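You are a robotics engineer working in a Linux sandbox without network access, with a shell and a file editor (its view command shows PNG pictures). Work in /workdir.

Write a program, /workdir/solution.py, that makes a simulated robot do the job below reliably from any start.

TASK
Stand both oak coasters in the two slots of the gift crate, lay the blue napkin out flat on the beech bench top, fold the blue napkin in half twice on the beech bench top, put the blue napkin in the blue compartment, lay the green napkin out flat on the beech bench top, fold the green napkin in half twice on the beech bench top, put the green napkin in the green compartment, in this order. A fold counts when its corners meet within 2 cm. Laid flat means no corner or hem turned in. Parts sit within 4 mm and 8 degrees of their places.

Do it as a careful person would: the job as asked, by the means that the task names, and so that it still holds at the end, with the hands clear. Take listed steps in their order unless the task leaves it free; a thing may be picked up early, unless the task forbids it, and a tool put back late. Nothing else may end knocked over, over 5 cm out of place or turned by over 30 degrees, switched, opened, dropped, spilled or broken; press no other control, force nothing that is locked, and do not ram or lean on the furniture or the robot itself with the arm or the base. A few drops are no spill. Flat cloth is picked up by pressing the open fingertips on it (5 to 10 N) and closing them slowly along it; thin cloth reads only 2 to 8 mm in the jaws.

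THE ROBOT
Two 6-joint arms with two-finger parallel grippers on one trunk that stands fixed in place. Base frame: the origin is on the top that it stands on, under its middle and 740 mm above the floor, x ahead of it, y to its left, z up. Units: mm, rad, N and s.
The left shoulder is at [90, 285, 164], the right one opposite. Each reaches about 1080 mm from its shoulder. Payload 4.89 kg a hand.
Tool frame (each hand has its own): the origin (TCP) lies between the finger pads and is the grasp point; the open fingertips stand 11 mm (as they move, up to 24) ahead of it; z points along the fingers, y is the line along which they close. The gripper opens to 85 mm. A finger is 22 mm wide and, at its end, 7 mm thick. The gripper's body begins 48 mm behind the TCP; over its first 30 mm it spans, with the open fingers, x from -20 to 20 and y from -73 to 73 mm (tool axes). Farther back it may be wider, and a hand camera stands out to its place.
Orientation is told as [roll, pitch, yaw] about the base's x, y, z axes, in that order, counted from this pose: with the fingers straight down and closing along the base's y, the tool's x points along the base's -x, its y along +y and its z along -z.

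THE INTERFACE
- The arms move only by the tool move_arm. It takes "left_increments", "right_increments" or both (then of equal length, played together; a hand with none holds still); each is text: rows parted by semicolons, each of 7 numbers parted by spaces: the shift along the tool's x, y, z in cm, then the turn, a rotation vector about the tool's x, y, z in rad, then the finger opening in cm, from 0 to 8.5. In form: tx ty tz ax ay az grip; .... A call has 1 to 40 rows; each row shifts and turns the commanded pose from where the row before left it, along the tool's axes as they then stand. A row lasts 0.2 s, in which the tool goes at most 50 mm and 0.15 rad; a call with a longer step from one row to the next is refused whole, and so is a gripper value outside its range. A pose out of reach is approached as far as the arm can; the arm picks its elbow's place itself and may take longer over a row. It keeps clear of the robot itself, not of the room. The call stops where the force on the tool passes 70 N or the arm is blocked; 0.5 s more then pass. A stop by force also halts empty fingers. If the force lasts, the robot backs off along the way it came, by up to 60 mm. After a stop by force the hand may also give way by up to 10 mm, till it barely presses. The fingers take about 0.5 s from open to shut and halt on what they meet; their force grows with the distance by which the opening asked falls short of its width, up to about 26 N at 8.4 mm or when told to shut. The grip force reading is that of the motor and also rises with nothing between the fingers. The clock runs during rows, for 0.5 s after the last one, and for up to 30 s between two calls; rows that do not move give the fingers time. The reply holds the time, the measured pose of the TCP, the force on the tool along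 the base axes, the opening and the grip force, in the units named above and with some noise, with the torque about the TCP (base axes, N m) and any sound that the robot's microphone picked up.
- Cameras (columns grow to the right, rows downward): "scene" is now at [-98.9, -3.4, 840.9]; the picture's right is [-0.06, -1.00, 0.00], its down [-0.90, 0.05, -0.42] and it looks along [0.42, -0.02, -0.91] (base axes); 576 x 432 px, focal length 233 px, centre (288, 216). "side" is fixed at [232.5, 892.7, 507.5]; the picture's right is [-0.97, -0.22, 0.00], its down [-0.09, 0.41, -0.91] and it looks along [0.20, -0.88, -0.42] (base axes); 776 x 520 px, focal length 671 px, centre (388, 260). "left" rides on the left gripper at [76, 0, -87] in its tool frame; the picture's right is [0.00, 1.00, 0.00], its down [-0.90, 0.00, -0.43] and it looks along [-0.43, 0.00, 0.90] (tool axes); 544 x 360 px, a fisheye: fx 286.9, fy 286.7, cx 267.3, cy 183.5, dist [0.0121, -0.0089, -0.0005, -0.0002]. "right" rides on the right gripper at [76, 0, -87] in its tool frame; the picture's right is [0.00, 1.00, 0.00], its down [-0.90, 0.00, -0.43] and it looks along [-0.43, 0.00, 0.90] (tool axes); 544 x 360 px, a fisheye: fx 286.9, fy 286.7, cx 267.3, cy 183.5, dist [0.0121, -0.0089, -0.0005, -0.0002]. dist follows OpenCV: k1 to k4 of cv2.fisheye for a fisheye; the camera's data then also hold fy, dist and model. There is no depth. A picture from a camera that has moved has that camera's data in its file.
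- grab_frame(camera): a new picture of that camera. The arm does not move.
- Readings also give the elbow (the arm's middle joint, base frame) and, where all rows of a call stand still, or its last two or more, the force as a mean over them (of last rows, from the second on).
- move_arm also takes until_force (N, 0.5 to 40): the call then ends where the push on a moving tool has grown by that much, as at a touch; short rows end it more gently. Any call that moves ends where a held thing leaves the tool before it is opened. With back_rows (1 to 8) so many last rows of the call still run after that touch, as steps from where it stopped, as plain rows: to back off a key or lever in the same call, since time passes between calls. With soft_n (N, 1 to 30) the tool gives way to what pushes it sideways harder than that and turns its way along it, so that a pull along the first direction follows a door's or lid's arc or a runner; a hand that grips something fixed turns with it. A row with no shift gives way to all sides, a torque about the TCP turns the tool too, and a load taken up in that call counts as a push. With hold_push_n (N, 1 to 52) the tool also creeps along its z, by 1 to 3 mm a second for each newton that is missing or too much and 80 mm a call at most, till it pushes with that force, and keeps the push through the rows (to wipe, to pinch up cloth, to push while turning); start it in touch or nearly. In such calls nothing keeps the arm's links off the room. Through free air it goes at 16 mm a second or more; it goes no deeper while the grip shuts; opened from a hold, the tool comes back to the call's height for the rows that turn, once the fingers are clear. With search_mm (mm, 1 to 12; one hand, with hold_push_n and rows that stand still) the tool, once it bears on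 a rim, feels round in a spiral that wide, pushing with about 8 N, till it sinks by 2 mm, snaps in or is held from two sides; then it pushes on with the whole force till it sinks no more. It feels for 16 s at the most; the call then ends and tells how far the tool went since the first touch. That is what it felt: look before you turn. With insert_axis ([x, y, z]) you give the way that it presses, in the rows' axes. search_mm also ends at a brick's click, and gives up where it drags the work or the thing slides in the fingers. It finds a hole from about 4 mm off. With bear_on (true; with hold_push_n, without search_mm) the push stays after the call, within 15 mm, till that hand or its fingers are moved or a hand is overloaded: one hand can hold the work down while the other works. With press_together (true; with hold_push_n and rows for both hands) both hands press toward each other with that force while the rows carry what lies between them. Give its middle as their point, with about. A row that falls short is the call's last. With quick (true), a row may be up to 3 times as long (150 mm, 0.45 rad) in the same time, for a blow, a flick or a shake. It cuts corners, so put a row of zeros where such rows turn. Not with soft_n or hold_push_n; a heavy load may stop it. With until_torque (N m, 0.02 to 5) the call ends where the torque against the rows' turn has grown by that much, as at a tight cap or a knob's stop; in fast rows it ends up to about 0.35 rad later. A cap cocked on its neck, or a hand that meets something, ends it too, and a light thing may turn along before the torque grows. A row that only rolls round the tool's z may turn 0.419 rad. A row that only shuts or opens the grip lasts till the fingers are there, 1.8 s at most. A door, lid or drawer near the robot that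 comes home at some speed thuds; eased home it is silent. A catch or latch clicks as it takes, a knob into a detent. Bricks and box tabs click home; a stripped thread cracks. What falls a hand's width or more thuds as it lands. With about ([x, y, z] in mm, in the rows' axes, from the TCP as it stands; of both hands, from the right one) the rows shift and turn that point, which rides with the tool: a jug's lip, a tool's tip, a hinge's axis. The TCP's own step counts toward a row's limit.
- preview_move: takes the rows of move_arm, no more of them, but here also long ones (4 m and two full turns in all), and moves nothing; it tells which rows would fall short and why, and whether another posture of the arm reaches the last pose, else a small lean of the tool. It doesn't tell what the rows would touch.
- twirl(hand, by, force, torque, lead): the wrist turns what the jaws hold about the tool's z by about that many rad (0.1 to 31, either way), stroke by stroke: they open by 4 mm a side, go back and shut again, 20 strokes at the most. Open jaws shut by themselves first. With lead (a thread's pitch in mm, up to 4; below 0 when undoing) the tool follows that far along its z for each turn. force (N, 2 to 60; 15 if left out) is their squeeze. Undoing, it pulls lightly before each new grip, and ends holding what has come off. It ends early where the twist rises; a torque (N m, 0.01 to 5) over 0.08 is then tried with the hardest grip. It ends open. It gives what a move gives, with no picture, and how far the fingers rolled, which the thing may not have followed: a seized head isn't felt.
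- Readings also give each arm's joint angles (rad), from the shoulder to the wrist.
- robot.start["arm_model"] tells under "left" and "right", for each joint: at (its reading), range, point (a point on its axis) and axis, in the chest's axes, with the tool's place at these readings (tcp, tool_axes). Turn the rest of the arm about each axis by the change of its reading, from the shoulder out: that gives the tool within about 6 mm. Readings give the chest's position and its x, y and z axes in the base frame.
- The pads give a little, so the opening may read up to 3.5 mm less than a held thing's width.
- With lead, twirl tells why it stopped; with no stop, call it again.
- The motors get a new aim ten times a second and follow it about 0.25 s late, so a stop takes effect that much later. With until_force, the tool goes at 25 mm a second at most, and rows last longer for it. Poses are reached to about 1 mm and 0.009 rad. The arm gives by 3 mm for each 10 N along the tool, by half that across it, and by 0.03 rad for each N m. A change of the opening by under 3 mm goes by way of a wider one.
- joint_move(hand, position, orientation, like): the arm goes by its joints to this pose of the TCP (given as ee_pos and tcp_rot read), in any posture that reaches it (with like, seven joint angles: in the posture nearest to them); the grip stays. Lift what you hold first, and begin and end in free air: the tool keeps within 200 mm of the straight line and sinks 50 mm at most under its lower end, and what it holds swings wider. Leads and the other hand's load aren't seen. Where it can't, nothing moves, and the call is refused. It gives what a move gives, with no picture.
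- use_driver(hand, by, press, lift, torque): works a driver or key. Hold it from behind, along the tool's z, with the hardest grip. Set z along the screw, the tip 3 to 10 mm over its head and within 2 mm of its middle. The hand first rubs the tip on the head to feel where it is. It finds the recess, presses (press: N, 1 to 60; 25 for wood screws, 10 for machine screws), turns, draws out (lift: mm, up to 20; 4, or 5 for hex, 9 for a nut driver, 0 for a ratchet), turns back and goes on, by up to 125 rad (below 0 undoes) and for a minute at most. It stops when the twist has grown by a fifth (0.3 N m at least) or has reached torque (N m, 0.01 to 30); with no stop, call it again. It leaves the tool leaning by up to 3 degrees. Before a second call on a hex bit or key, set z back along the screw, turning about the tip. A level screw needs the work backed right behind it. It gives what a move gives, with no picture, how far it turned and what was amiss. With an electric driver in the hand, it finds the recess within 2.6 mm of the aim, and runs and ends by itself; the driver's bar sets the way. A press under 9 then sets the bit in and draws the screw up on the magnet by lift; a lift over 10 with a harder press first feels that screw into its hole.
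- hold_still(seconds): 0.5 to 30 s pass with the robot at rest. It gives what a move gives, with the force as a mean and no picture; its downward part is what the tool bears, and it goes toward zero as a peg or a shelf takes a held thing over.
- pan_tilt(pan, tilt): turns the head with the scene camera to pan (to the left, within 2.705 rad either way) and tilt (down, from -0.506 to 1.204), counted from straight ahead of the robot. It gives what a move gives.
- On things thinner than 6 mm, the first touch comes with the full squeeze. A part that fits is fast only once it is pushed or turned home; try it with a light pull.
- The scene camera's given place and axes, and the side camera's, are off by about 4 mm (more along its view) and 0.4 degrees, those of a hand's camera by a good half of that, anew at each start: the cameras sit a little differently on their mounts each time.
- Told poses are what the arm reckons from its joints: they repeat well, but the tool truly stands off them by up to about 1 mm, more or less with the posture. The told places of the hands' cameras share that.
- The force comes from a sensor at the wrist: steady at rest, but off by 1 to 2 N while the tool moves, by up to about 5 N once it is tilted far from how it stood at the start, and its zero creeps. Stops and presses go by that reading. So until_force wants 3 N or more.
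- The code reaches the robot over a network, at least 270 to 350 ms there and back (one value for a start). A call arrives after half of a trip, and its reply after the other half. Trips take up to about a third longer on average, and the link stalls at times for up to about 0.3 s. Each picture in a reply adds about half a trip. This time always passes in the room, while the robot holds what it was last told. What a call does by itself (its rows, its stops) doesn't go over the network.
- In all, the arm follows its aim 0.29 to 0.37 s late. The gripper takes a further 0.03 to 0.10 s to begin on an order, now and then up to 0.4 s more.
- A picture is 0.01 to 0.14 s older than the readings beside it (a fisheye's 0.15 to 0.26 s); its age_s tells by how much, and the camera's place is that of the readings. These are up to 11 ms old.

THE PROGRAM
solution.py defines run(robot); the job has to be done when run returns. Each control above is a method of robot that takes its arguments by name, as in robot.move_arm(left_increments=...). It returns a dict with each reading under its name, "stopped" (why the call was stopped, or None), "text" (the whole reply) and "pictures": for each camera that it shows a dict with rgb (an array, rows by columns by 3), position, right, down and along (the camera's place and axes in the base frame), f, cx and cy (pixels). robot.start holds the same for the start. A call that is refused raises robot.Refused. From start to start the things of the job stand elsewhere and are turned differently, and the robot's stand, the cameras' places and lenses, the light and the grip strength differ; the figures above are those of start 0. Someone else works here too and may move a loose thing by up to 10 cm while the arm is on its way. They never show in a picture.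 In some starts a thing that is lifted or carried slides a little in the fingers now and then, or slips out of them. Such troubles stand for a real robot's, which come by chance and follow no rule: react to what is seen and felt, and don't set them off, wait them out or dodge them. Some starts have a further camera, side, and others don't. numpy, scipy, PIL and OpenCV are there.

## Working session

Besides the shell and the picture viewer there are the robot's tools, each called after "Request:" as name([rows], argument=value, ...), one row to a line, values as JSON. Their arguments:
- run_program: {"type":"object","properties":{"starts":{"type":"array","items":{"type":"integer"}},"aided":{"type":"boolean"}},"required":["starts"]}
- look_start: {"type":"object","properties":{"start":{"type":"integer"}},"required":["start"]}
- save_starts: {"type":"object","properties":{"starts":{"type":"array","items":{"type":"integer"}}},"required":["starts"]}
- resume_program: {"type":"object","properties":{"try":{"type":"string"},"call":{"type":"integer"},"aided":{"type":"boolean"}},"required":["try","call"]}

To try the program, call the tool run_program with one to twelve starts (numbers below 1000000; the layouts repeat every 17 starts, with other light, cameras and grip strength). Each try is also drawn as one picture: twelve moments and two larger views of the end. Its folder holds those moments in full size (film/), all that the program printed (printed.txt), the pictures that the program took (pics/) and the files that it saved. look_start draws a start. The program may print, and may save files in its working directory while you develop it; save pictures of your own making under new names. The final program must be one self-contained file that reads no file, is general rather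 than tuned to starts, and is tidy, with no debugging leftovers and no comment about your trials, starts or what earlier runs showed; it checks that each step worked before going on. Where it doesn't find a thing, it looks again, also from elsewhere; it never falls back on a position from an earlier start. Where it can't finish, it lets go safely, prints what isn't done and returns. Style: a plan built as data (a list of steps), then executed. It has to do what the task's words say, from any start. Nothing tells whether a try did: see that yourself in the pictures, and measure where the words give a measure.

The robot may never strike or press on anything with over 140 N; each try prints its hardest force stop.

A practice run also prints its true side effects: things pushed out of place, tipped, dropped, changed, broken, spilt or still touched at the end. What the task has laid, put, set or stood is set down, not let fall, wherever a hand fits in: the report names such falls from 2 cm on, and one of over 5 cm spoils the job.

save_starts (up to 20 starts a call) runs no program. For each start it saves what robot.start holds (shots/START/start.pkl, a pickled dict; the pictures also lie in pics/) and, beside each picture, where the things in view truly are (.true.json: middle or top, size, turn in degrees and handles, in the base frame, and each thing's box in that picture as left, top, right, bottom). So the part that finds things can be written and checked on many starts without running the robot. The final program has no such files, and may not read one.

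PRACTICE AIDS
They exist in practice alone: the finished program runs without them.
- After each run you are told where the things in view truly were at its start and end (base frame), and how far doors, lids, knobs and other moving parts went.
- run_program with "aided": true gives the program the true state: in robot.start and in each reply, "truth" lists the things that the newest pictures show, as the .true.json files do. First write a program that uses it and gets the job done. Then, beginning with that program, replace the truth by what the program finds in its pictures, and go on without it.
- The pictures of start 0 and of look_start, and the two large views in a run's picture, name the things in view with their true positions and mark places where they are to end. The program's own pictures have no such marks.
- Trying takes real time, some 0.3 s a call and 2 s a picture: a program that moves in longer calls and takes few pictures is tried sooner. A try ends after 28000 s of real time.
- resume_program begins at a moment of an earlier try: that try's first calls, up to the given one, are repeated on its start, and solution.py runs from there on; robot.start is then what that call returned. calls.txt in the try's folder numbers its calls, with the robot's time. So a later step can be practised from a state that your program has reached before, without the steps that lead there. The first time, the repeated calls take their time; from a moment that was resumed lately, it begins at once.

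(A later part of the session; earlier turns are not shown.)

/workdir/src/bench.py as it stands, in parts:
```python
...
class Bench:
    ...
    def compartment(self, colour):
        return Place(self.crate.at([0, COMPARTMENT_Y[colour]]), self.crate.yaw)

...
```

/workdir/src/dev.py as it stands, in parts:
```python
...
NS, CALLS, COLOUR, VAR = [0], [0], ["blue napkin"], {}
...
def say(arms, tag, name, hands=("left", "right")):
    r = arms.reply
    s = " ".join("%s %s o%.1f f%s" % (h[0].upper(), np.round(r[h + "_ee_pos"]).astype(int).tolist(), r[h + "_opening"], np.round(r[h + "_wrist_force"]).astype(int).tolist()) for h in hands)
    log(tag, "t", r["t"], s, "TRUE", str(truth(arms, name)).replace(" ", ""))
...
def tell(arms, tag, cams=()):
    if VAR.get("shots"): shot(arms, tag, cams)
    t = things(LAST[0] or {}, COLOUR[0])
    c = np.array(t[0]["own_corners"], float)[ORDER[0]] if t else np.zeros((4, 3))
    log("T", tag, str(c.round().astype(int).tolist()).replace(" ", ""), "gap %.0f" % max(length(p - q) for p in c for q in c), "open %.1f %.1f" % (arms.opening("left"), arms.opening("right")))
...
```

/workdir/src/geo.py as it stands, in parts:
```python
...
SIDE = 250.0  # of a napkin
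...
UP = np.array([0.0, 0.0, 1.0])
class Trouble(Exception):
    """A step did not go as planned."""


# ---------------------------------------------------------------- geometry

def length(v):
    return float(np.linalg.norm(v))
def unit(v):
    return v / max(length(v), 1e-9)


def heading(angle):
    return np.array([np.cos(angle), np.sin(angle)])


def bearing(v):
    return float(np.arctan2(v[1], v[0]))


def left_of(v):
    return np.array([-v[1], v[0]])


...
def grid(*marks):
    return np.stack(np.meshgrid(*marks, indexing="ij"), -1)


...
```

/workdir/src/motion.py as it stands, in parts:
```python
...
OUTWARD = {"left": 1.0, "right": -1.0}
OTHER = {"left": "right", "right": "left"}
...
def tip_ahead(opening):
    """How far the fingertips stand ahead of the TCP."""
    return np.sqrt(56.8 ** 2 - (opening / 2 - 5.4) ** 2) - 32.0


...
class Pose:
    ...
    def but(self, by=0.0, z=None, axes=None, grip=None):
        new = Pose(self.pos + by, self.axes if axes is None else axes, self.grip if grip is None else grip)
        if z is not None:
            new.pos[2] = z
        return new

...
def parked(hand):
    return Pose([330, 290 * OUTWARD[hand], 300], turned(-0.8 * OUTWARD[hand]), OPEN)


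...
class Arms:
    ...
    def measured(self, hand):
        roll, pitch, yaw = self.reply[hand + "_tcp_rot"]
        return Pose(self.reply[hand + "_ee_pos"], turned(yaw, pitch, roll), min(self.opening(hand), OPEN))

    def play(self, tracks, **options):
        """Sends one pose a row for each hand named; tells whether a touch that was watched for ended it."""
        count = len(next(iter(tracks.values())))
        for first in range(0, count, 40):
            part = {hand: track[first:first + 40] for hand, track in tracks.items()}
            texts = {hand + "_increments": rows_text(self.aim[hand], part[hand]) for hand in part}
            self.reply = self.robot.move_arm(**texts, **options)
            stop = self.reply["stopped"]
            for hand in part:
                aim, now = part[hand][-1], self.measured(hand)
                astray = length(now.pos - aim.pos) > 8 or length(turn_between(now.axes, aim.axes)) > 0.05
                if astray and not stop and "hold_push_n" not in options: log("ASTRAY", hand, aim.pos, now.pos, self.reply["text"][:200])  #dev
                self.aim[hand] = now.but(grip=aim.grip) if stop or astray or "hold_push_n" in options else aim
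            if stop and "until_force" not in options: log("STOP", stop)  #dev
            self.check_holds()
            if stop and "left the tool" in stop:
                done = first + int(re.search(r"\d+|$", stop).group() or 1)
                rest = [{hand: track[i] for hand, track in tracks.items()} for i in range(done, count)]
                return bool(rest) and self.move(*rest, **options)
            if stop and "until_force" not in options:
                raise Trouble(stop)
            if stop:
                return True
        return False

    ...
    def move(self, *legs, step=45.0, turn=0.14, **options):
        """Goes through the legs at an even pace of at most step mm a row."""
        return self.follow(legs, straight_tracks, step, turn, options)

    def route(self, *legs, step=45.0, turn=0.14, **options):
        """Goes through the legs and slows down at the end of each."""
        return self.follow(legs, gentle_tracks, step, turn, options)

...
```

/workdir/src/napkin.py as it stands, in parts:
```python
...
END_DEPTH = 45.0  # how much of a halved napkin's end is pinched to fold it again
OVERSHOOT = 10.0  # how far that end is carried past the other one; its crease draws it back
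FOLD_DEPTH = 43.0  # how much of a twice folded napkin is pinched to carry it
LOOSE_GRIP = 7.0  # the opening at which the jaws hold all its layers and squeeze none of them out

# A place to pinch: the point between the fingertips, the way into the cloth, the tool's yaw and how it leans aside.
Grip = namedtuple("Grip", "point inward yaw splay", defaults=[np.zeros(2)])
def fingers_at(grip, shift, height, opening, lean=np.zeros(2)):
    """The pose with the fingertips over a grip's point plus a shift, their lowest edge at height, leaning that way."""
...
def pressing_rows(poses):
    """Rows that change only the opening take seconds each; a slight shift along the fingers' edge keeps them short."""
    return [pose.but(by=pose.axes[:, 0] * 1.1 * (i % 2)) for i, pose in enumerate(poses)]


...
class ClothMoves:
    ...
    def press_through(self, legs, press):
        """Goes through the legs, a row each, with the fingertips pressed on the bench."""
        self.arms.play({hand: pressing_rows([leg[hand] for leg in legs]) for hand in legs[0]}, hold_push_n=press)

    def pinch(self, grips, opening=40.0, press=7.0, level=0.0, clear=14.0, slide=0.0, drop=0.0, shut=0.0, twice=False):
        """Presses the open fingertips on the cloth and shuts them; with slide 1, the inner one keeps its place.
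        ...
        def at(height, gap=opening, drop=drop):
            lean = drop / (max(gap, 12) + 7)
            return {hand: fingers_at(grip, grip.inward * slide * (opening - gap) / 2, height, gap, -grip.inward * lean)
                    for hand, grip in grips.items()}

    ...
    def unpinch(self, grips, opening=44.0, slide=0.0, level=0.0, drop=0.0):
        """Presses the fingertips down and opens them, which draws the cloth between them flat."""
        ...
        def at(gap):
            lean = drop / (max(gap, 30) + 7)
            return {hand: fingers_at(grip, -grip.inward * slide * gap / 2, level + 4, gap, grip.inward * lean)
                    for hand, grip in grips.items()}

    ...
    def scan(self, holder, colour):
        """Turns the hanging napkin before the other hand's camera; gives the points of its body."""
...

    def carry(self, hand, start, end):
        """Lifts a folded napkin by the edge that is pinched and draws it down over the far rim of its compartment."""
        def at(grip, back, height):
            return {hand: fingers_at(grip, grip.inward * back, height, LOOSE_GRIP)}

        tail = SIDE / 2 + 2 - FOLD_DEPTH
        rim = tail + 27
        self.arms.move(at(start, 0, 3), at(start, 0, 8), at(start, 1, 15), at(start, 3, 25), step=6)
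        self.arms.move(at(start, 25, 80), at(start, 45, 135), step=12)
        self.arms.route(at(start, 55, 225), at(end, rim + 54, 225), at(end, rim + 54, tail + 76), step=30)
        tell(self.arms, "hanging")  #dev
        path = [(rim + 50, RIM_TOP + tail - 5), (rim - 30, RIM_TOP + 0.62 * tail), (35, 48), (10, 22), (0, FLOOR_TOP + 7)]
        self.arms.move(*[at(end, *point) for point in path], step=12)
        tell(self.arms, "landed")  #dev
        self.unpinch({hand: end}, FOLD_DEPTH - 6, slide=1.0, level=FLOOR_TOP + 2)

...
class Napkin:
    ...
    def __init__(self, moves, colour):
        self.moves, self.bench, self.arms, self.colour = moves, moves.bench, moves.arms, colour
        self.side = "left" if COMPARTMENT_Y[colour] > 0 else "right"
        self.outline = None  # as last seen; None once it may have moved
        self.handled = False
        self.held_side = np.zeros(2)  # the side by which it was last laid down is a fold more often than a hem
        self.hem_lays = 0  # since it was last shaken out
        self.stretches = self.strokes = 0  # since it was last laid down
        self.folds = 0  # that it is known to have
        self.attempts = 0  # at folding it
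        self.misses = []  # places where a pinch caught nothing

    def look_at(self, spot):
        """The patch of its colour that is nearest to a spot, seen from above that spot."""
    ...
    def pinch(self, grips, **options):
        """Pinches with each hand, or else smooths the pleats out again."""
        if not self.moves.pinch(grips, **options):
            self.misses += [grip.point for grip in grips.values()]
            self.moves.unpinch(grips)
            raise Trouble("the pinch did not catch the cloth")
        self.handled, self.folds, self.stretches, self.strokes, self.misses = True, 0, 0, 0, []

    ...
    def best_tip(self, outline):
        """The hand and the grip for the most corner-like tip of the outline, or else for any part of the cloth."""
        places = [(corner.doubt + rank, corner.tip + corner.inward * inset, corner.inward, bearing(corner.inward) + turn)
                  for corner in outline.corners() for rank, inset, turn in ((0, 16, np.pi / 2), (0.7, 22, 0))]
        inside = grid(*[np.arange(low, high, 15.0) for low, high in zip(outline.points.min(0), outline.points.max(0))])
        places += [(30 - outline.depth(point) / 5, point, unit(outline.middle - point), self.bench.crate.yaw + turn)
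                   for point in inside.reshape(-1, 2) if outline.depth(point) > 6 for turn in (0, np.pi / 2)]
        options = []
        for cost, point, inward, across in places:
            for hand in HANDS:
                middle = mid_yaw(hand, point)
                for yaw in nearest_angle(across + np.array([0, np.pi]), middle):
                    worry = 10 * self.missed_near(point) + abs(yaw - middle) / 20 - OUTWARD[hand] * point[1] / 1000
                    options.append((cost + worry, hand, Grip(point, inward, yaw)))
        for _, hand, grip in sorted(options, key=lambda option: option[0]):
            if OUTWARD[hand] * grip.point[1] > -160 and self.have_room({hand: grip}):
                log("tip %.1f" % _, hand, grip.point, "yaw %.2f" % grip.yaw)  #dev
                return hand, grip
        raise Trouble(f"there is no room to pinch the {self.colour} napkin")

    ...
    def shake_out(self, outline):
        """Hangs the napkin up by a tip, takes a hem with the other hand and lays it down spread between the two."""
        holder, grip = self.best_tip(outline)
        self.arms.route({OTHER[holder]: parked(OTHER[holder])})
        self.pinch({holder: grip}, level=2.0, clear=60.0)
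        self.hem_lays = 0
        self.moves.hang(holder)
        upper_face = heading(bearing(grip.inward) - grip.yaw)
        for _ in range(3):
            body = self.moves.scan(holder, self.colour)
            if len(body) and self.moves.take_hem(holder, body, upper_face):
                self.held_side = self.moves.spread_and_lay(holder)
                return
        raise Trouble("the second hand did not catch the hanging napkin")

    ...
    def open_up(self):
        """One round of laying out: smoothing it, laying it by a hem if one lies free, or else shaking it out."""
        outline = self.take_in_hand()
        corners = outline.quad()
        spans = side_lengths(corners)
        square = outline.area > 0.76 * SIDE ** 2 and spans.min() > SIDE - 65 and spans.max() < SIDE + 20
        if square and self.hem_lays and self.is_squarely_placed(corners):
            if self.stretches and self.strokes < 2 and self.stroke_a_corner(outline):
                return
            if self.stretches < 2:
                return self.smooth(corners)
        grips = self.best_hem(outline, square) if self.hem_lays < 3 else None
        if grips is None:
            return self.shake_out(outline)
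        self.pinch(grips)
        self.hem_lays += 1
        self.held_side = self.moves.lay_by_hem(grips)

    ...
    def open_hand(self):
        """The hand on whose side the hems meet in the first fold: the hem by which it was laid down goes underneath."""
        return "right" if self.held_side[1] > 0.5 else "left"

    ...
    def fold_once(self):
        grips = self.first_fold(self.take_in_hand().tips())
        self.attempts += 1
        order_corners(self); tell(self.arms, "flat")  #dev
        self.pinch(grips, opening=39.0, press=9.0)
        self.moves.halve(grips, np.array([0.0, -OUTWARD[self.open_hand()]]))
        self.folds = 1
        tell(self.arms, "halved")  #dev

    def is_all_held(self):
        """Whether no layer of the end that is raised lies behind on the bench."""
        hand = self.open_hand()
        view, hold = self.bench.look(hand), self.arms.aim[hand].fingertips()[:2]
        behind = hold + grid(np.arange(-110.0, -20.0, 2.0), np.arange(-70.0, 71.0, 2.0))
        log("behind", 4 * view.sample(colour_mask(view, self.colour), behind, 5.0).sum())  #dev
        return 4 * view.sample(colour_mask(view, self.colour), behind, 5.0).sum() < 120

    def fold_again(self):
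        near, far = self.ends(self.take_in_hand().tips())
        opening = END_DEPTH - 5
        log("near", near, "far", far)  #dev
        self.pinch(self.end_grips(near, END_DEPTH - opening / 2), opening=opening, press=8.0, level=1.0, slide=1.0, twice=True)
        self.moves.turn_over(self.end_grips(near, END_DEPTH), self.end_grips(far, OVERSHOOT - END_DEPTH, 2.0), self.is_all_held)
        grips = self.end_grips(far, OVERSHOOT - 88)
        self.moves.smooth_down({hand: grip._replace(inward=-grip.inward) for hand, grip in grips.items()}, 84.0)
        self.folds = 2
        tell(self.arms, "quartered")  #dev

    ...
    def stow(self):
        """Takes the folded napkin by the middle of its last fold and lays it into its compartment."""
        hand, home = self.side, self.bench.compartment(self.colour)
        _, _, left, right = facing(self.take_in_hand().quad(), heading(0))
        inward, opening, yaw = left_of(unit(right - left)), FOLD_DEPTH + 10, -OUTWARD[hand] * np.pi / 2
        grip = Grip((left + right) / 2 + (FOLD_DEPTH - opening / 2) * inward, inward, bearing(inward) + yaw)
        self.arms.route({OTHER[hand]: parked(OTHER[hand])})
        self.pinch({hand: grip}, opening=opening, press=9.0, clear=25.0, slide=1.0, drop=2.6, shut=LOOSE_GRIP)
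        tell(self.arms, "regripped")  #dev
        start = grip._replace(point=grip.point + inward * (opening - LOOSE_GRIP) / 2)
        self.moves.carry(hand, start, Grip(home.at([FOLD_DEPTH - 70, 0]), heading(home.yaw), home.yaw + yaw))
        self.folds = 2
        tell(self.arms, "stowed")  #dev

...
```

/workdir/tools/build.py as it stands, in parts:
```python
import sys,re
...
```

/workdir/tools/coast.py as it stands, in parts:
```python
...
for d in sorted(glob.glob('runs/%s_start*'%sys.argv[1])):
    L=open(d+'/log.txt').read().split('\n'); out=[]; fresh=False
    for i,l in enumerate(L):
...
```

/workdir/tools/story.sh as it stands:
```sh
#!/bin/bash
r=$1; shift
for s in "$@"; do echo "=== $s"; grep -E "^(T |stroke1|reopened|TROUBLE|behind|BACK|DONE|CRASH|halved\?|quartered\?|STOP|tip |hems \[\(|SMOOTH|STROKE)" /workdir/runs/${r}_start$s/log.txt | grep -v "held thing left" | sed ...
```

```bash
cd /workdir; sed -n 268,286p src/napkin.py; bash tools/story.sh 056 132 133 135 136 138 139 140 141 142 143
```

```text
    def turn_over(self, starts, ends, is_all_held):
        """Carries the pinched end of a napkin over to its other end and lets go; puts it back if a layer stays behind."""
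        def at(part, height, lean=0.0, gap=0.0, beyond=0.0):
            blend = {hand: Grip(*[a + (b - a) * part for a, b in zip(starts[hand], ends[hand])]) for hand in starts}
            return {hand: fingers_at(grip, grip.inward * beyond, height, gap, grip.inward * lean) for hand, grip in blend.items()}

        lean = 0.3
        self.arms.move(at(0.1, 25), at(0.35, 58), step=12)
        tell(self.arms, "raised")  #dev
        if not is_all_held():
            self.arms.move(at(0.08, 25), at(0, 10), step=12)
            self.unpinch(starts, END_DEPTH + 6, slide=1.0, level=1.0)
            raise Trouble("the lower layer did not come along")
        self.arms.move(at(0.6, 62, lean / 3), at(0.88, 34, lean), at(1, 12, lean), step=12)
        self.arms.holding.clear()
        self.arms.move(at(1, 14, lean, 8), at(1, 16, lean, 18), at(1, 48, lean, 18, 36 * lean), step=6)
        self.arms.route({hand: self.arms.aim[hand].but(z=130) for hand in starts})
        tell(self.arms, "released")  #dev

=== 132
DONE look the bench over t 222.0
SHmkmHmDONE lay out flat t 495.7
T flat [[108,-198,4],[107,52,1],[361,-193,1],[354,59,1]] gap 356
T halved [[96,71,1],[101,74,2],[352,70,1],[350,71,1]] gap 256
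halved? [ 5.7 1.6 -2.2 1.6] [1.7 1.2] [1.1 6. 6. 5.2]
stroke1 [[140,74,3],[345,73,1],[346,72,1],[128,72,1]]
reopened [[118,73,3],[346,72,1],[348,72,1],[106,70,1]]
T raised [[199,71,44],[201,74,57],[348,72,1],[347,73,1]] gap 157
behind 0
T released [[306,72,13],[314,75,16],[350,72,1],[351,71,1]] gap 47
T quartered [[350,72,11],[353,78,6],[347,74,1],[350,74,1]] gap 11
quartered? [-1.2 -2.8 2.6 -2.6] [1. 8.6 8.6 2.8]
T regripped [[354,69,12],[357,76,8],[352,73,1],[354,72,1]] gap 12
T hanging [[632,-186,70],[632,-184,63],[612,-189,59],[614,-181,65]] gap 23
T landed [[539,-187,19],[544,-182,15],[546,-182,7],[544,-181,7]] gap 15
T stowed [[535,-188,19],[540,-182,15],[542,-183,7],[541,-182,7]] gap 15
DONE put in its compartment t 624.3
SHmkmDONE lay out flat t 815.8
T flat [[113,-206,1],[99,41,9],[365,-180,1],[346,67,13]] gap 359
T halved [[95,75,1],[102,72,10],[350,71,1],[353,68,15]] gap 258
halved? [ 5.1 2.1 -8.4 1.6] [7.9 1.5] [0.8 4.3 4.3 4. ]
stroke1 [[345,74,1],[125,72,1],[138,76,4],[348,71,15]]
reopened [[345,74,1],[102,69,1],[109,73,4],[348,71,15]]
T raised [[187,70,50],[200,73,63],[345,74,1],[348,71,15]] gap 165
behind 348
TROUBLE fold in half again the lower layer did not come along
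BACK from fold in half again
H
=== 133
DONE look the bench over t 160.8
SHmDONE lay out flat t 310.9
T flat [[94,192,3],[84,-54,2],[347,179,1],[332,-72,1]] gap 355
T halved [[94,-74,1],[97,-73,3],[349,-73,2],[348,-71,3]] gap 255
halved? [-8. -0.2 -2. -1.2] [8.7 4.7] [5.9 5.9 1.6 3.9]
stroke1 [[134,-68,1],[130,-67,0],[349,-74,2],[348,-72,3]]
reopened [[112,-70,2],[109,-70,1],[350,-74,2],[350,-72,3]]
T raised [[201,-73,44],[200,-72,53],[354,-74,2],[353,-72,3]] gap 162
behind 0
T released [[312,-75,13],[319,-75,16],[360,-73,1],[359,-71,2]] gap 50
T quartered [[356,-75,6],[357,-80,4],[356,-78,1],[355,-76,2]] gap 6
quartered? [3.4 5.5 2.1 2.3] [2.6 5.9 5.9 2.3]
T regripped [[354,-77,5],[354,-81,3],[354,-79,1],[353,-78,2]] gap 4
T hanging [[631,-187,74],[631,-188,68],[611,-183,60],[622,-182,66]] gap 25
T landed [[542,-187,11],[541,-192,10],[543,-192,7],[540,-191,8]] gap 6
T stowed [[539,-187,11],[538,-192,11],[540,-192,7],[537,-191,8]] gap 6
DONE put in its compartment t 437.2
SHmDONE lay out flat t 577.2
T flat [[105,-197,5],[104,50,1],[357,-195,1],[357,57,1]] gap 358
T halved [[96,70,1],[96,68,2],[352,72,1],[353,69,3]] gap 257
halved? [ 0.9 -1.8 -10.1 1.5] [9.2 4. ] [2.5 6. 6. 2.8]
stroke1 [[349,75,1],[129,72,1],[140,68,1],[350,72,3]]
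reopened [[350,75,1],[108,69,1],[116,68,2],[352,72,3]]
STOP stopped in row 1 (right hand): the force on the tool passed its limit at 70 N (the readings are from after the stop
TROUBLE fold in half again stopped in row 1 (right hand): the force on the tool passed its limit at 70 N (the readings a
BACK from fold in half again
HSHSH
=== 135
DONE look the bench over t 124.8
SHmkmSHmkmHmkmSH
=== 136
DONE look the bench over t 136.7
SHmkmHmkDONE lay out flat t 419.5
T flat [[98,-179,1],[115,76,1],[351,-195,3],[360,60,7]] gap 359
T halved [[96,74,1],[96,76,3],[352,71,1],[344,72,11]] gap 256
halved? [-3.5 0.9 -3. -3. ] [4.5 3.7] [2.7 1.9 2.8 2.8]
stroke1 [[351,70,1],[132,75,0],[135,77,1],[343,71,11]]
reopened [[353,70,1],[110,72,1],[111,75,1],[345,71,11]]
STOP stopped in row 11 (right hand): the force on the tool passed its limit at 70 N (the readings are from after the sto
TROUBLE fold in half again stopped in row 11 (right hand): the force on the tool passed its limit at 70 N (the readings 
halved? [10.6 0.8 14.6 -2.2] [-10.4 3.1] [2.8 2.3 4.6 4.6]
BACK from fold in half again
HmDONE lay out flat t 547.0
T flat [[104,191,11],[97,-52,1],[350,192,1],[348,-64,1]] gap 353
T halved [[95,-67,1],[99,-71,7],[347,-73,1],[352,-71,2]] gap 257
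halved? [-8.5 -0.8 -2. -0.5] [8.4 2. ] [6.4 4.2 2.3 6.4]
stroke1 [[345,-77,2],[138,-69,4],[138,-69,0],[341,-77,1]]
reopened [[345,-77,2],[116,-69,7],[118,-71,2],[341,-77,1]]
T raised [[199,-68,55],[199,-71,71],[341,-77,1],[345,-77,2]] gap 162
behind 56
T released [[314,-66,15],[328,-76,17],[336,-85,1],[339,-87,3]] gap 35
T quartered [[334,-71,18],[338,-77,13],[339,-84,1],[341,-86,3]] gap 22
quartered? [ 1. 4.5 -0.3 0.9] [2.5 5.3 5.3 2.5]
T regripped [[337,-72,17],[340,-77,12],[339,-84,1],[342,-86,3]] gap 20
T hanging [[627,-197,80],[620,-191,62],[598,-192,45],[608,-191,41]] gap 46
T landed [[528,-196,26],[548,-191,21],[559,-196,20],[559,-195,28]] gap 32
T stowed [[525,-196,25],[544,-191,20],[558,-195,16],[558,-195,22]] gap 34
DONE put in its compartment t 672.5
SHmDONE lay out flat t 919.0
T flat [[112,-192,3],[110,50,6],[366,-176,1],[358,72,4]] gap 361
T halved [[90,70,1],[105,72,9],[345,70,1],[356,71,5]] gap 266
=== 138
DONE look the bench over t 123.5
SHmDONE lay out flat t 269.7
T flat [[99,-213,1],[78,35,2],[353,-194,1],[328,56,9]] gap 358
T halved [[96,73,1],[101,75,3],[353,73,1],[353,70,9]] gap 257
halved? [-3.9 -0.6 -3. 1.2] [6.1 1.9] [2.2 2.9 2.9 2.5]
stroke1 [[352,72,9],[352,75,1],[131,70,0],[136,72,1]]
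reopened [[354,72,9],[353,76,1],[117,65,1],[118,71,3]]
T raised [[155,15,1],[203,69,55],[351,79,1],[350,77,9]] gap 206
behind 956
TROUBLE fold in half again the lower layer did not come along
BACK from fold in half again
HSHmDONE lay out flat t 633.1
T flat [[109,204,2],[99,-40,6],[364,177,1],[338,-72,1]] gap 359
T halved [[106,-75,1],[123,-60,9],[361,-35,3],[350,-62,1]] gap 258
halved? [-7.8 -9. 6. 10.8] [6.7 6.4] [11.4 11.4 19. 19. ]
BACK from fold in half
HSH
=== 139
DONE look the bench over t 120.9
SHmkmDONE lay out flat t 317.6
T flat [[117,211,1],[101,-31,12],[368,181,1],[347,-68,1]] gap 362
T halved [[98,-74,1],[103,-68,13],[350,-67,1],[355,-71,1]] gap 257
halved? [-4.9 1.8 0.5 0.7] [5.2 1.3] [3.3 3.3 1. 3.1]
stroke1 [[140,-72,13],[127,-74,1],[348,-69,1],[354,-73,1]]
reopened [[119,-71,5],[109,-74,1],[350,-69,1],[355,-73,1]]
T raised [[195,-70,49],[203,-72,67],[356,-70,1],[360,-75,1]] gap 172
behind 0
T released [[311,-72,17],[327,-72,15],[356,-70,1],[361,-75,1]] gap 53
T quartered [[362,-72,12],[361,-73,9],[358,-75,1],[363,-80,1]] gap 14
quartered? [ 1.7 -0.5 -1.5 2.9] [2. 1.9 3.4 3.4]
T regripped [[368,-72,12],[367,-73,9],[365,-75,1],[370,-80,1]] gap 14
T hanging [[630,-288,65],[627,-288,64],[608,-283,48],[617,-290,48]] gap 28
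T landed [[543,-291,18],[543,-289,17],[556,-292,7],[555,-296,8]] gap 17
T stowed [[539,-291,18],[539,-290,17],[553,-292,7],[552,-297,8]] gap 18
DONE put in its compartment t 445.8
SHmHmkmDONE lay out flat t 729.0
T flat [[121,194,1],[104,-40,1],[362,196,3],[352,-59,1]] gap 350
T halved [[109,-52,6],[105,-73,11],[354,-70,1],[354,-72,2]] gap 249
halved? [-1.7 0.7 3.7 1.8] [2.2 3.1] [6.4 3.9 1.6 6.4]
stroke1 [[353,-73,1],[141,-57,2],[141,-71,12],[353,-75,2]]
reopened [[356,-74,1],[125,-59,6],[123,-71,7],[356,-75,2]]
T raised [[202,-60,57],[203,-71,64],[359,-74,1],[358,-76,2]] gap 168
behind 0
T released [[318,-58,13],[329,-68,16],[359,-75,1],[360,-77,2]] gap 47
T quartered [[340,-61,5],[357,-74,12],[362,-80,1],[363,-81,3]] gap 31
quartered? [-0.7 -3.8 0.8 2.6] [2.5 1.3 3. 3. ]
T regripped [[341,-66,5],[356,-81,12],[361,-87,1],[362,-88,2]] gap 31
T hanging [[626,-60,88],[634,-72,71],[611,-63,47],[620,-77,53]] gap 44
T landed [[523,-61,12],[536,-74,21],[555,-76,7],[555,-77,9]] gap 36
T stowed [[519,-61,12],[532,-74,21],[551,-75,7],[551,-77,9]] gap 36
DONE put in its compartment t 855.3
=== 140
TROUBLE stand a coaster in the right slot the coaster does not go into its slot
DONE look the bench over t 577.6
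SHmDONE lay out flat t 723.4
T flat [[103,205,1],[95,-40,1],[357,190,2],[344,-64,7]] gap 361
T halved [[95,-72,1],[99,-72,2],[351,-68,1],[352,-72,10]] gap 257
halved? [-2.9 2. 4.3 0.6] [5.1 2.3] [6.1 2. 1.5 6.1]
stroke1 [[143,-74,1],[133,-75,0],[347,-71,1],[349,-74,10]]
reopened [[119,-74,2],[112,-75,1],[348,-71,1],[349,-74,10]]
T raised [[200,-70,45],[205,-72,61],[348,-71,1],[349,-74,10]] gap 155
behind 0
T released [[310,-71,9],[322,-74,9],[348,-71,1],[351,-75,4]] gap 41
T quartered [[358,-70,5],[367,-72,9],[351,-71,1],[353,-75,2]] gap 18
quartered? [ 1.1 7.6 -1.8 3.7] [ 2.1 4.5 12.7 12.7]
BACK from fold in half again
SSTOP stopped in row 1 (left hand): the arm was blocked (hand on the other arm); the commanded pose is now the measured 
TROUBLE lay out flat stopped in row 1 (left hand): the arm was blocked (hand on the other arm); the commanded pose is no
S
=== 141
DONE look the bench over t 213.4
SHmDONE lay out flat t 357.2
T flat [[104,202,2],[98,-48,4],[356,182,5],[348,-66,2]] gap 362
T halved [[95,-72,1],[99,-74,5],[350,-67,1],[354,-72,7]] gap 259
halved? [-1.8 3.8 6.1 0.8] [4.9 1.7] [3.8 2.8 1.6 3.8]
stroke1 [[135,-74,1],[105,-65,1],[348,-69,1],[352,-74,7]]
reopened [[117,-73,2],[101,-67,1],[348,-69,1],[352,-74,7]]
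T raised [[199,-67,47],[207,-64,75],[348,-69,1],[352,-74,7]] gap 160
behind 0
T released [[312,-70,21],[337,-67,21],[350,-68,1],[355,-73,3]] gap 47
T quartered [[356,-70,9],[359,-70,2],[352,-67,1],[357,-72,1]] gap 9
quartered? [ 1.3 5.8 -3.9 -2. ] [1.8 7.4 7.4 5.5]
T regripped [[355,-74,9],[358,-74,1],[351,-71,1],[356,-77,1]] gap 9
T hanging [[624,-126,61],[620,-117,45],[600,-125,37],[620,-129,35]] gap 34
T landed [[542,-137,21],[553,-128,25],[559,-139,23],[559,-139,27]] gap 18
T stowed [[540,-137,17],[554,-127,21],[558,-140,18],[559,-139,22]] gap 20
DONE put in its compartment t 480.3
SHmDONE lay out flat t 627.9
T flat [[94,174,1],[114,-72,1],[345,194,1],[369,-56,1]] gap 359
T halved [[94,-70,1],[99,-74,1],[349,-72,1],[354,-68,1]] gap 260
halved? [-1.8 1.3 2.7 1.2] [3.1 1.1] [5. 4.5 1.1 5. ]
stroke1 [[350,-74,1],[106,-66,1],[134,-72,1],[355,-70,1]]
reopened [[351,-74,1],[100,-65,1],[123,-72,2],[357,-70,1]]
T raised [[201,-62,47],[205,-65,75],[354,-75,1],[360,-71,1]] gap 172
behind 0
T released [[337,-59,25],[362,-62,8],[361,-72,1],[367,-68,1]] gap 39
T quartered [[359,-62,13],[364,-62,2],[361,-72,1],[366,-68,1]] gap 16
quartered? [ 1.1 -1.1 -0.1 -1.5] [2.6 2.6 3. 3. ]
T regripped [[362,-57,10],[367,-58,2],[365,-68,1],[370,-63,1]] gap 15
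T hanging [[635,92,71],[621,87,64],[611,88,58],[616,83,61]] gap 28
T landed [[539,88,16],[544,85,9],[546,80,7],[545,80,8]] gap 14
T stowed [[536,87,16],[541,84,9],[543,79,7],[542,79,8]] gap 14
DONE put in its compartment t 752.5
=== 142
DONE look the bench over t 275.8
SHmkmDONE lay out flat t 467.0
T flat [[117,180,1],[116,-72,4],[373,175,1],[369,-78,2]] gap 361
T halved [[95,-72,1],[99,-74,5],[352,-73,1],[353,-70,4]] gap 258
halved? [-2.9 1.2 1.1 0.1] [3.4 1.7] [4.8 4.8 0.7 2.8]
stroke1 [[141,-77,1],[133,-75,0],[353,-75,1],[354,-72,4]]
reopened [[115,-74,1],[114,-73,1],[354,-75,1],[355,-73,4]]
T raised [[197,-68,46],[203,-72,55],[354,-75,1],[354,-73,4]] gap 163
behind 0
T released [[310,-67,16],[314,-71,15],[354,-76,1],[356,-74,3]] gap 48
T quartered [[347,-70,10],[355,-69,10],[354,-76,1],[357,-74,1]] gap 14
quartered? [ 2. 2.3 -2.4 0.2] [3.4 4.3 4.3 2. ]
T regripped [[351,-67,10],[359,-66,10],[359,-73,1],[361,-71,1]] gap 14
T hanging [[609,-170,63],[649,-116,1],[602,-192,28],[559,-58,14]] gap 141
T landed [[543,-174,20],[575,-150,1],[558,-208,32],[559,-52,21]] gap 156
T stowed [[543,-172,13],[572,-155,1],[559,-205,28],[556,-56,23]] gap 149
BACK from put in its compartment
SHmkmDONE lay out flat t 787.4
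T flat [[111,-214,2],[97,35,1],[365,-186,2],[343,62,3]] gap 361
T halved [[94,72,1],[102,74,2],[351,70,1],[353,72,3]] gap 259
halved? [ 3.7 2.7 -4.8 0.5] [5.4 2.3] [1.6 4.3 6. 6. ]
stroke1 [[348,72,1],[128,71,1],[136,73,5],[349,74,3]]
reopened [[348,72,1],[110,65,1],[112,70,5],[349,75,3]]
T raised [[193,57,49],[201,68,63],[348,73,1],[349,75,3]] gap 164
behind 0
T released [[316,58,17],[348,66,18],[347,74,1],[350,78,2]] gap 42
T quartered [[364,61,13],[359,67,13],[347,75,1],[349,78,1]] gap 26
quartered? [-0.9 -7.9 7.9 7.9] [ 3.5 3.5 13.3 13.3]
BACK from fold in half again
SSTOP stopped in row 12 (left hand): the arm was blocked (hand on the other arm); the commanded pose is now the measured
TROUBLE lay out flat stopped in row 12 (left hand): the arm was blocked (hand on the other arm); the commanded pose is n
=== 143
DONE look the bench over t 188.9
SHmkmHmDONE lay out flat t 477.9
T flat [[91,-172,1],[93,75,1],[341,-182,1],[347,67,1]] gap 357
T halved [[96,62,4],[96,74,1],[351,70,2],[350,70,3]] gap 255
halved? [ 2.1 2.8 -3. 2.4] [3.2 1.1] [1.3 3.8 5.9 5.9]
stroke1 [[131,63,1],[132,74,2],[343,76,2],[347,71,1]]
reopened [[110,63,1],[109,72,2],[343,77,1],[348,72,1]]
T raised [[202,62,55],[202,71,69],[348,73,1],[345,78,2]] gap 161
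behind 0
T released [[296,62,4],[295,67,7],[354,76,3],[354,80,4]] gap 61
T quartered [[365,67,21],[359,76,14],[349,82,3],[348,85,3]] gap 31
quartered? [-0.4 2.5 6.7 -3.7] [ 7.4 4.9 11.7 11.7]
BACK from fold in half again
SSTOP stopped in row 12 (left hand): the arm was blocked (hand on the other arm); the commanded pose is now the measured
TROUBLE lay out flat stopped in row 12 (left hand): the arm was blocked (hand on the other arm); the commanded pose is n
STROUBLE lay out flat the pinch did not catch the cloth
SSTOP stopped in row 12 (left hand): the arm was blocked (hand on the other arm); the commanded pose is now the measured
TROUBLE lay out flat stopped in row 12 (left hand): the arm was blocked (hand on the other arm); the commanded pose is n
SSTOP stopped in row 12 (left hand): the arm was blocked (hand on the other arm); the commanded pose is now the measured
TROUBLE lay out flat stopped in row 12 (left hand): the arm was blocked (hand on the other arm); the commanded pose is n
S
```

```bash
cd /workdir; grep -H "^T regripped" runs/056_*/log.txt | sed -E 's/runs\/056_start//; s/\/log.txt//' | cut -c1-130; echo; for f in runs/056_*/log.txt runs/055_*/log.txt; do echo -n "$(echo $f | cut -c6-17): "; grep -E "^take: length|^DONE lay|^BACK" $f | sed -E 's/take: length ([0-9]+).*/\1/; s/DONE lay.*/flat/; s/BACK.*/BACK/' | tr '\n' ' '; echo; done; grep -h "^pinched" runs/056_start13[36]/log.txt | cut -c1-140 | head -20
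```

```text
132:T regripped [[354,69,12],[357,76,8],[352,73,1],[354,72,1]] gap 12 open 84.5 7.2
133:T regripped [[354,-77,5],[354,-81,3],[354,-79,1],[353,-78,2]] gap 4 open 85.2 7.2
136:T regripped [[337,-72,17],[340,-77,12],[339,-84,1],[342,-86,3]] gap 20 open 84.5 10.8
139:T regripped [[368,-72,12],[367,-73,9],[365,-75,1],[370,-80,1]] gap 14 open 84.4 10.4
139:T regripped [[341,-66,5],[356,-81,12],[361,-87,1],[362,-88,2]] gap 31 open 10.4 85.3
141:T regripped [[355,-74,9],[358,-74,1],[351,-71,1],[356,-77,1]] gap 9 open 84.7 10.4
141:T regripped [[362,-57,10],[367,-58,2],[365,-68,1],[370,-63,1]] gap 15 open 8.4 84.4
142:T regripped [[351,-67,10],[359,-66,10],[359,-73,1],[361,-71,1]] gap 14 open 84.4 9.9

056_start132: 294 flat 312 flat BACK 
056_start133: 303 flat 321 flat BACK 255 324 
056_start134: 
056_start135: 300 297 318 
056_start136: 255 flat BACK flat 261 336 flat 
056_start137: 
056_start138: 291 flat BACK 240 333 flat BACK 243 252 
056_start139: 285 flat 264 flat 
056_start140: 273 flat BACK 150 330 
056_start141: 294 flat 267 flat 
056_start142: 291 flat BACK 240 flat BACK 144 
056_start143: 282 flat BACK 147 144 150 228 
055_start120: 291 237 
055_start121: 291 270 321 
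055_start122: 288 264 315 
055_start123: 288 321 
055_start124: 294 234 234 312 
055_start125: 297 297 
055_start126: 294 318 
055_start127: 285 255 
055_start128: 294 309 252 
055_start129: 291 252 
055_start130: 294 303 
055_start131: 297 279 291 
pinched t 180.7 R [357, -250, 25] o2.8 f[1, 2, 9] TRUE [([[452,-303,1],[528,-298,1],[511,-247,2],[357,-239,1]],0.23,57.0)]
pinched t 249.3 L [186, 128, 26] o10.0 f[0, 0, 1] R [265, -72, 26] o2.4 f[0, 1, 2] TRUE [([[75,102,14],[193,153,1],[285,-86,1],[161,-129,2]]
pinched t 321.8 R [112, 67, 25] o2.8 f[2, 0, 7] L [320, 54, 25] o3.2 f[0, 0, 5] TRUE [([[82,-40,1],[95,179,3],[350,163,1],[333,-58,1]],0.87,
pinched t 361.0 R [139, -58, 26] o4.4 f[-4, -3, 28] L [139, 33, 26] o4.0 f[-4, 5, 25] TRUE [([[139,-68,1],[129,-70,1],[351,-74,2],[350,-72,3
pinched t 408.6 R [270, -17, 25] o7.2 f[-1, 1, 7] TRUE [([[354,-81,3],[354,-77,5],[354,-79,1],[353,-78,2]],0.21,29.0)]
pinched t 455.9 L [392, 279, 25] o2.0 f[0, -1, 8] TRUE [([[502,239,1],[590,247,3],[533,265,26],[393,273,12]],0.22,47.0)]
pinched t 515.6 R [181, -117, 26] o3.2 f[0, -1, 2] L [277, 71, 25] o3.6 f[-2, 1, 8] TRUE [([[306,78,1],[185,-141,1],[206,-55,1],[111,169,1]]
pinched t 587.3 L [127, -75, 25] o2.8 f[1, 0, 9] R [335, -69, 25] o2.8 f[2, 0, 7] TRUE [([[359,-181,1],[103,-182,5],[100,32,1],[358,42,1]],0
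pinched t 625.8 L [140, 56, 26] o3.2 f[-4, 3, 25] R [143, -36, 27] o3.2 f[1, 4, 5] TRUE [([[351,75,1],[132,68,0],[141,68,2],[352,72,3]],0.44
pinched t 645.6 R [137, 32, 26] o3.6 f[1, 1, 6] L [340, 39, 26] o4.8 f[0, 1, 9] TRUE [([[357,60,1],[109,59,1],[117,45,2],[356,60,2]],0.4,25.
pinched t 689.0 L [106, 85, 25] o2.8 f[-5, 6, 30] TRUE [([[252,-11,1],[95,177,1],[83,172,1],[335,188,1]],0.55,28.0)]
pinched t 753.6 L [118, 117, 26] o4.0 f[1, -1, 6] R [207, -68, 26] o6.0 f[1, -1, 5] TRUE [([[180,-123,6],[50,94,8],[51,112,1],[141,-122,3]],
pinched t 794.4 L [116, 132, 26] o10.0 f[-1, 0, 12] R [324, 85, 26] o3.6 f[0, -1, 7] TRUE [([[361,78,12],[110,97,2],[96,110,1],[340,69,4]],0
pinched t 833.9 R [124, -146, 26] o11.6 f[-1, -3, 15] L [316, -82, 26] o8.8 f[1, 1, 7] TRUE [([[369,-129,4],[127,-188,1],[106,-148,1],[353,-
pinched t 876.2 L [288, 16, 25] o2.4 f[1, 1, 6] TRUE [([[363,56,1],[114,76,1],[104,146,1],[286,14,10]],0.45,22.0)]
pinched t 943.1 R [145, -122, 26] o2.0 f[0, 0, 1] L [225, 80, 25] o2.0 f[0, 0, 2] TRUE [([[256,92,1],[152,-139,1],[80,-58,11],[157,152,12]],
pinched t 153.6 R [364, -257, 25] o2.4 f[1, 2, 8] TRUE [([[450,-304,1],[528,-298,1],[514,-256,3],[365,-245,8]],0.22,58.0)]
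pinched t 217.2 L [186, 98, 26] o1.7 f[1, -1, 2] R [254, -82, 25] o1.7 f[-3, -2, 15] TRUE [([[74,80,21],[202,132,1],[284,-92,1],[129,-130,7]
pinched t 339.8 L [148, 159, 25] o1.9 f[-1, 2, 16] R [158, -52, 25] o1.7 f[0, 0, 5] TRUE [([[136,-74,2],[135,180,1],[364,181,1],[352,-50,20]
pinched t 429.6 L [131, -54, 25] o1.7 f[2, -1, 8] R [335, -66, 25] o1.9 f[2, -2, 9] TRUE [([[354,-179,3],[99,-164,1],[111,60,1],[361,45,6]],
```

```bash
cd /workdir; cp src/napkin.py src_old/napkin_058.py; cp src/motion.py src_old/motion_058.py; python3 - <<'EOF'
import re
def sub(path, old, new):
    s=open(path).read()
    assert s.count(old)==1, (path, old, s.count(old))
    open(path,'w').write(s.replace(old,new))
G,M,N='src/geo.py','src/motion.py','src/napkin.py'
sub(G,'''    """A step did not go as planned."""
''','''    """A step did not go as planned."""


class Overload(Trouble):
    """The robot stopped a move at its force limit."""
''')
sub(M,'''                raise Trouble(stop)
''','''                raise Overload(stop) if "force" in stop else Trouble(stop)
''')
sub(N,'''FOLD_DEPTH = 43.0  # how much of a twice folded napkin is pinched to carry it
LOOSE_GRIP = 7.0  # the opening at which the jaws hold all its layers and squeeze none of them out
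''','''FOLD_DEPTHS = [43.0, 55.0, 67.0]  # how much of a twice folded napkin is pinched to carry it, at each attempt
LOOSE_GRIP = 7.0  # the opening at which the jaws hold all its layers and squeeze none of them out
GIVE = 0.3  # by how much the arm yields along the tool for each newton
''')
sub(N,'''        """Goes through the legs, a row each, with the fingertips pressed on the bench."""
        self.arms.play({hand: pressing_rows([leg[hand] for leg in legs]) for hand in legs[0]}, hold_push_n=press)
''','''        """Goes through the legs, a row each, with the fingertips pressed on the bench; if they jam, just above it."""
        arms = self.arms
        try:
            arms.play({hand: pressing_rows([leg[hand] for leg in legs]) for hand in legs[0]}, hold_push_n=press)
        except Overload:
            arms.aim.update({hand: arms.measured(hand) for hand in legs[0]})
            arms.move({hand: pose.but(z=tip_ahead(pose.grip) + 2.5) for hand, pose in legs[-1].items()}, step=2)
            say(arms, "overload", COLOUR[0], legs[0])  #dev
            return
        for hand in legs[0]:
            surplus = max(arms.reply[hand + "_wrist_force"][2] - 9, 0)
            arms.aim[hand] = arms.aim[hand].but(by=arms.aim[hand].axes[:, 2] * GIVE * surplus)
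''')
open('/tmp/x','w').write('')
EOF
grep -n "70 N" -B3 -A3 runs/056_start133/log.txt runs/056_start136/log.txt | cut -c1-330; grep -n "limit" runs/056_start136/calls.txt | head; sed -n 1,5p runs/056_start136/calls.txt | cut -c1-200
```

```text
runs/056_start133/log.txt-145-stroke1 t 618.2 L [141, 55, 27] o3.2 f[-1, -2, 4] R [143, -36, 28] o4.4 f[0, 2, 2] TRUE [([[349,75,1],[129,72,1],[140,68,1],[350,72,3]],0.44,18.0)]
runs/056_start133/log.txt-146-reopened t 620.6 L [121, 55, 29] o40.0 f[0, 1, 0] R [124, -37, 29] o40.4 f[0, 1, -1] TRUE [([[350,75,1],[108,69,1],[116,68,2],[352,72,3]],0.48,15.0)]
runs/056_start133/log.txt-147-pinched t 625.8 L [140, 56, 26] o3.2 f[-4, 3, 25] R [143, -36, 27] o3.2 f[1, 4, 5] TRUE [([[351,75,1],[132,68,0],[141,68,2],[352,72,3]],0.44,18.0)]
runs/056_start133/log.txt:148:STOP stopped in row 1 (right hand): the force on the tool passed its limit at 70 N (the readings are from after the stop); the commanded pose is now the measured one
runs/056_start133/log.txt:149:TROUBLE fold the green napkin in half again stopped in row 1 (right hand): the force on the tool passed its limit at 70 N (the readings are from after the stop); the commanded pose is now the measured one
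runs/056_start133/log.txt-150-BACK from fold the green napkin in half again call 274
runs/056_start133/log.txt-151-seen area 0.48 quad [[117, 73], [120, -52], [356, -52], [361, 74]] sides [125. 236. 127. 244.] dents [10.  4.  5. 10.] t 634.9  TRUE [([[356,74,1],[114,67,1],[126,69,1],[357,71,3]],0.48,15.0)]
runs/056_start133/log.txt-152-flat? spans [122.  235.6 126.6 243.5] diagonals [268.3 271.4]
--
runs/056_start136/log.txt-104-near (array([97.5, 75.4]), array([ 96.6, -52.6])) far (array([350.9,  70.7]), array([349.2, -53.8]))
runs/056_start136/log.txt-105-stroke1 t 461.0 L [142, 59, 27] o4.1 f[0, -1, 2] R [141, -34, 27] o2.4 f[1, 1, 4] TRUE [([[351,70,1],[132,75,0],[135,77,1],[343,71,11]],0.45,17.0)]
runs/056_start136/log.txt-106-reopened t 463.6 L [122, 58, 29] o40.1 f[1, 0, 0] R [122, -32, 30] o40.1 f[2, 0, 1] TRUE [([[353,70,1],[110,72,1],[111,75,1],[345,71,11]],0.48,14.0)]
runs/056_start136/log.txt:107:STOP stopped in row 11 (right hand): the force on the tool passed its limit at 70 N (the readings are from after the stop); the commanded pose is now the measured one
runs/056_start136/log.txt:108:TROUBLE fold the blue napkin in half again stopped in row 11 (right hand): the force on the tool passed its limit at 70 N (the readings are from after the stop); the commanded pose is now the measured one
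runs/056_start136/log.txt-109-seen area 0.48 quad [[104, -52], [343, -54], [344, 70], [109, 75]] sides [239. 124. 235. 127.] dents [3. 2. 5. 5.] t 475.0  TRUE [([[346,71,1],[109,71,1],[108,71,7],[338,72,11]],0.48,15.0)]
runs/056_start136/log.txt-110-halved? [10.6  0.8 14.6 -2.2] [-10.4   3.1] [2.8 2.3 4.6 4.6]
runs/056_start136/log.txt-111-BACK from fold the blue napkin in half again call 215
1 0.2 s grab_frame
2 6.7 s move_arm
3 7.0 s grab_frame
4 13.4 s move_arm
5 13.7 s grab_frame
```

```bash
cd /workdir; python3 - <<'EOF'
def sub(path, old, new):
    s=open(path).read()
    assert s.count(old)==1, (path, old, s.count(old))
    open(path,'w').write(s.replace(old,new))
N='src/napkin.py'
sub(N,'pose.but(z=tip_ahead(pose.grip) + 2.5)','pose.but(by=-2 * UP)')
sub(N,'''        self.arms.move(at(0.1, 25), at(0.35, 58), step=12)
''','''        self.arms.move(at(0, 9), at(0.1, 25), at(0.35, 58), step=12)
''')
sub(N,'''behind, 5.0).sum() < 120''','''behind, 5.0).sum() < 250''')
sub(N,'''OVERSHOOT - END_DEPTH, 2.0)''','''OVERSHOOT - END_DEPTH, 5.5)''')
# stow
sub(N,'''    def carry(self, hand, start, end):
        """Lifts a folded napkin by the edge that is pinched and draws it down over the far rim of its compartment."""
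''','''    def let_slip(self, hand, grip, opening):
        """Opens a pinch again; the inner finger keeps its place."""
        self.arms.holding.clear()
        self.arms.move(*[{hand: fingers_at(grip, -grip.inward * gap / 2, height, gap)}
                         for height, gap in ((4, 12), (6, 20), (9, opening), (35, opening))], step=8)

    def carry(self, hand, start, end, depth):
        """Lifts a folded napkin by the edge that is pinched and draws it down over the far rim of its compartment."""
''')
sub(N,'tail = SIDE / 2 + 2 - FOLD_DEPTH','tail = SIDE / 2 + 2 - depth')
sub(N,'self.unpinch({hand: end}, FOLD_DEPTH - 6, slide','self.unpinch({hand: end}, depth - 6, slide')
sub(N,'''        inward, opening, yaw = left_of(unit(right - left)), FOLD_DEPTH + 10, -OUTWARD[hand] * np.pi / 2
        grip = Grip((left + right) / 2 + (FOLD_DEPTH - opening / 2) * inward, inward, bearing(inward) + yaw)
        self.arms.route({OTHER[hand]: parked(OTHER[hand])})
        self.pinch({hand: grip}, opening=opening, press=9.0, clear=25.0, slide=1.0, drop=2.6, shut=LOOSE_GRIP)
        tell(self.arms, "regripped")  #dev
        start = grip._replace(point=grip.point + inward * (opening - LOOSE_GRIP) / 2)
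        self.moves.carry(hand, start, Grip(home.at([FOLD_DEPTH - 70, 0]), heading(home.yaw), home.yaw + yaw))
''','''        inward, yaw = left_of(unit(right - left)), -OUTWARD[hand] * np.pi / 2

        def grip_at(depth):
            return Grip((left + right) / 2 + depth * inward, inward, bearing(inward) + yaw)

        self.arms.route({OTHER[hand]: parked(OTHER[hand])})
        for depth in FOLD_DEPTHS:
            opening = depth + 10
            self.pinch({hand: grip_at(depth - opening / 2)}, opening=opening, press=9.0, clear=25.0, slide=1.0, drop=2.6, shut=LOOSE_GRIP)
            tell(self.arms, "regripped %d" % depth)  #dev
            if self.arms.opening(hand) < LOOSE_GRIP + 1.5 or depth == FOLD_DEPTHS[-1]:
                break
            self.moves.let_slip(hand, grip_at(depth), opening)  # a stiff pleat props the jaws, so the lower layers would slip
        self.moves.carry(hand, grip_at(depth - LOOSE_GRIP / 2), Grip(home.at([depth - 70, 0]), heading(home.yaw), home.yaw + yaw), depth)
''')
# recovery
sub(N,'''        self.misses = []  # places where a pinch caught nothing
''','''        self.misses = []  # places where a pinch caught nothing
        self.loose_side = None  # while it lies in layers, the side on which their corners are
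''')
sub(N,'''        inside = grid(*[np.arange(low, high, 15.0)''','''        if self.loose_side is not None:
            tip, inward = outline.points[np.argmax(outline.points @ self.loose_side)], -self.loose_side
            places += [(rank, tip + inward * 36, inward, bearing(inward) + turn) for rank, turn in ((-5, np.pi / 2), (-4, 0))]
        inside = grid(*[np.arange(low, high, 15.0)''')
sub(N,'''        self.pinch({holder: grip}, level=2.0, clear=60.0)
        self.hem_lays = 0
''','''        opening, press = (40.0, 7.0) if self.loose_side is None or self.misses else (30.0, 5.0)  # a small one takes one layer
        self.pinch({holder: grip}, opening=opening, press=press, level=2.0, clear=60.0)
        self.hem_lays, self.loose_side = 0, None
''')
sub(N,'''            body = self.moves.scan(holder, self.colour)
''','''            body = self.moves.scan(holder, self.colour)
            if len(body) and body[:, 2].min() > -225:
                self.loose_side = np.array([0.0, -OUTWARD[holder]])
                raise Trouble("the napkin does not come open as it hangs")
''')
sub(N,'''if self.hem_lays < 3 else None''','''if self.hem_lays < 3 and self.loose_side is None else None''')
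sub(N,'''        self.pinch(grips, opening=39.0, press=9.0)
''','''        self.pinch(grips, opening=39.0, press=9.0)
        self.loose_side = unit(np.array([1.0, OUTWARD[self.open_hand()]]))
''')
EOF
grep -n "FOLD_DEPTH\b" src/*.py tools/cases.py; python3 tools/build.py; cat tools/cases.py | head -60
```

```text
built 1637 lines
S.tell=S.order_corners=lambda *a,**k:None
def eared(mid,k):
    c=S.Place(mid,0).at(np.array([[1,1],[-1,1],[-1,-1],[1,-1]])*125.0); a=c[k]; pts=list(c); pts[k:k+1]=[a+S.unit(c[k-1]-a)*20,a+S.unit(c[(k+1)%4]-a)*20]
    return S.Outline(np.vstack([np.linspace(a,b,100)[:-1] for a,b in S.sides(np.array(pts))]))
for colour,s in (("blue",1),("green",-1)):
    nap=S.Napkin(moves,colour); nap.held_side=np.array([0,-s*1.0])
    def do(name,o,f):
        look(); t=F.r['t']; nap.outline=o; print('--',colour,name,f(),'%.0f s'%(F.r['t']-t))
    for k in (1,2): do('stroke',eared([220,-70*s],k),lambda:nap.stroke_a_corner(nap.outline))
    do('smooth',rect([228,-65*s],[250,250],0.03),lambda:nap.smooth(nap.outline.quad()))
    do('flat',rect([228,-65*s],[250,250],0.03),nap.is_flat)
    do('f1',rect([228,-65*s],[250,250],0.13),nap.fold_once)
    nap.is_all_held=lambda:True
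    for k in range(0,3,2): do('f2',rect([222,20*s],[252,123],0.02*k-0.02),nap.fold_again)
    do('f2 mirrored',rect([222,-20*s],[252,123],0.0),nap.fold_again)
    nap.is_all_held=lambda:False
    def f2():
        try: nap.fold_again()
        except S.Trouble as e: return e
    do('f2 back',rect([222,20*s],[250,123],0.02),f2)
    do('stow',rect([285,-15],[120,125],0.05),nap.stow)
```

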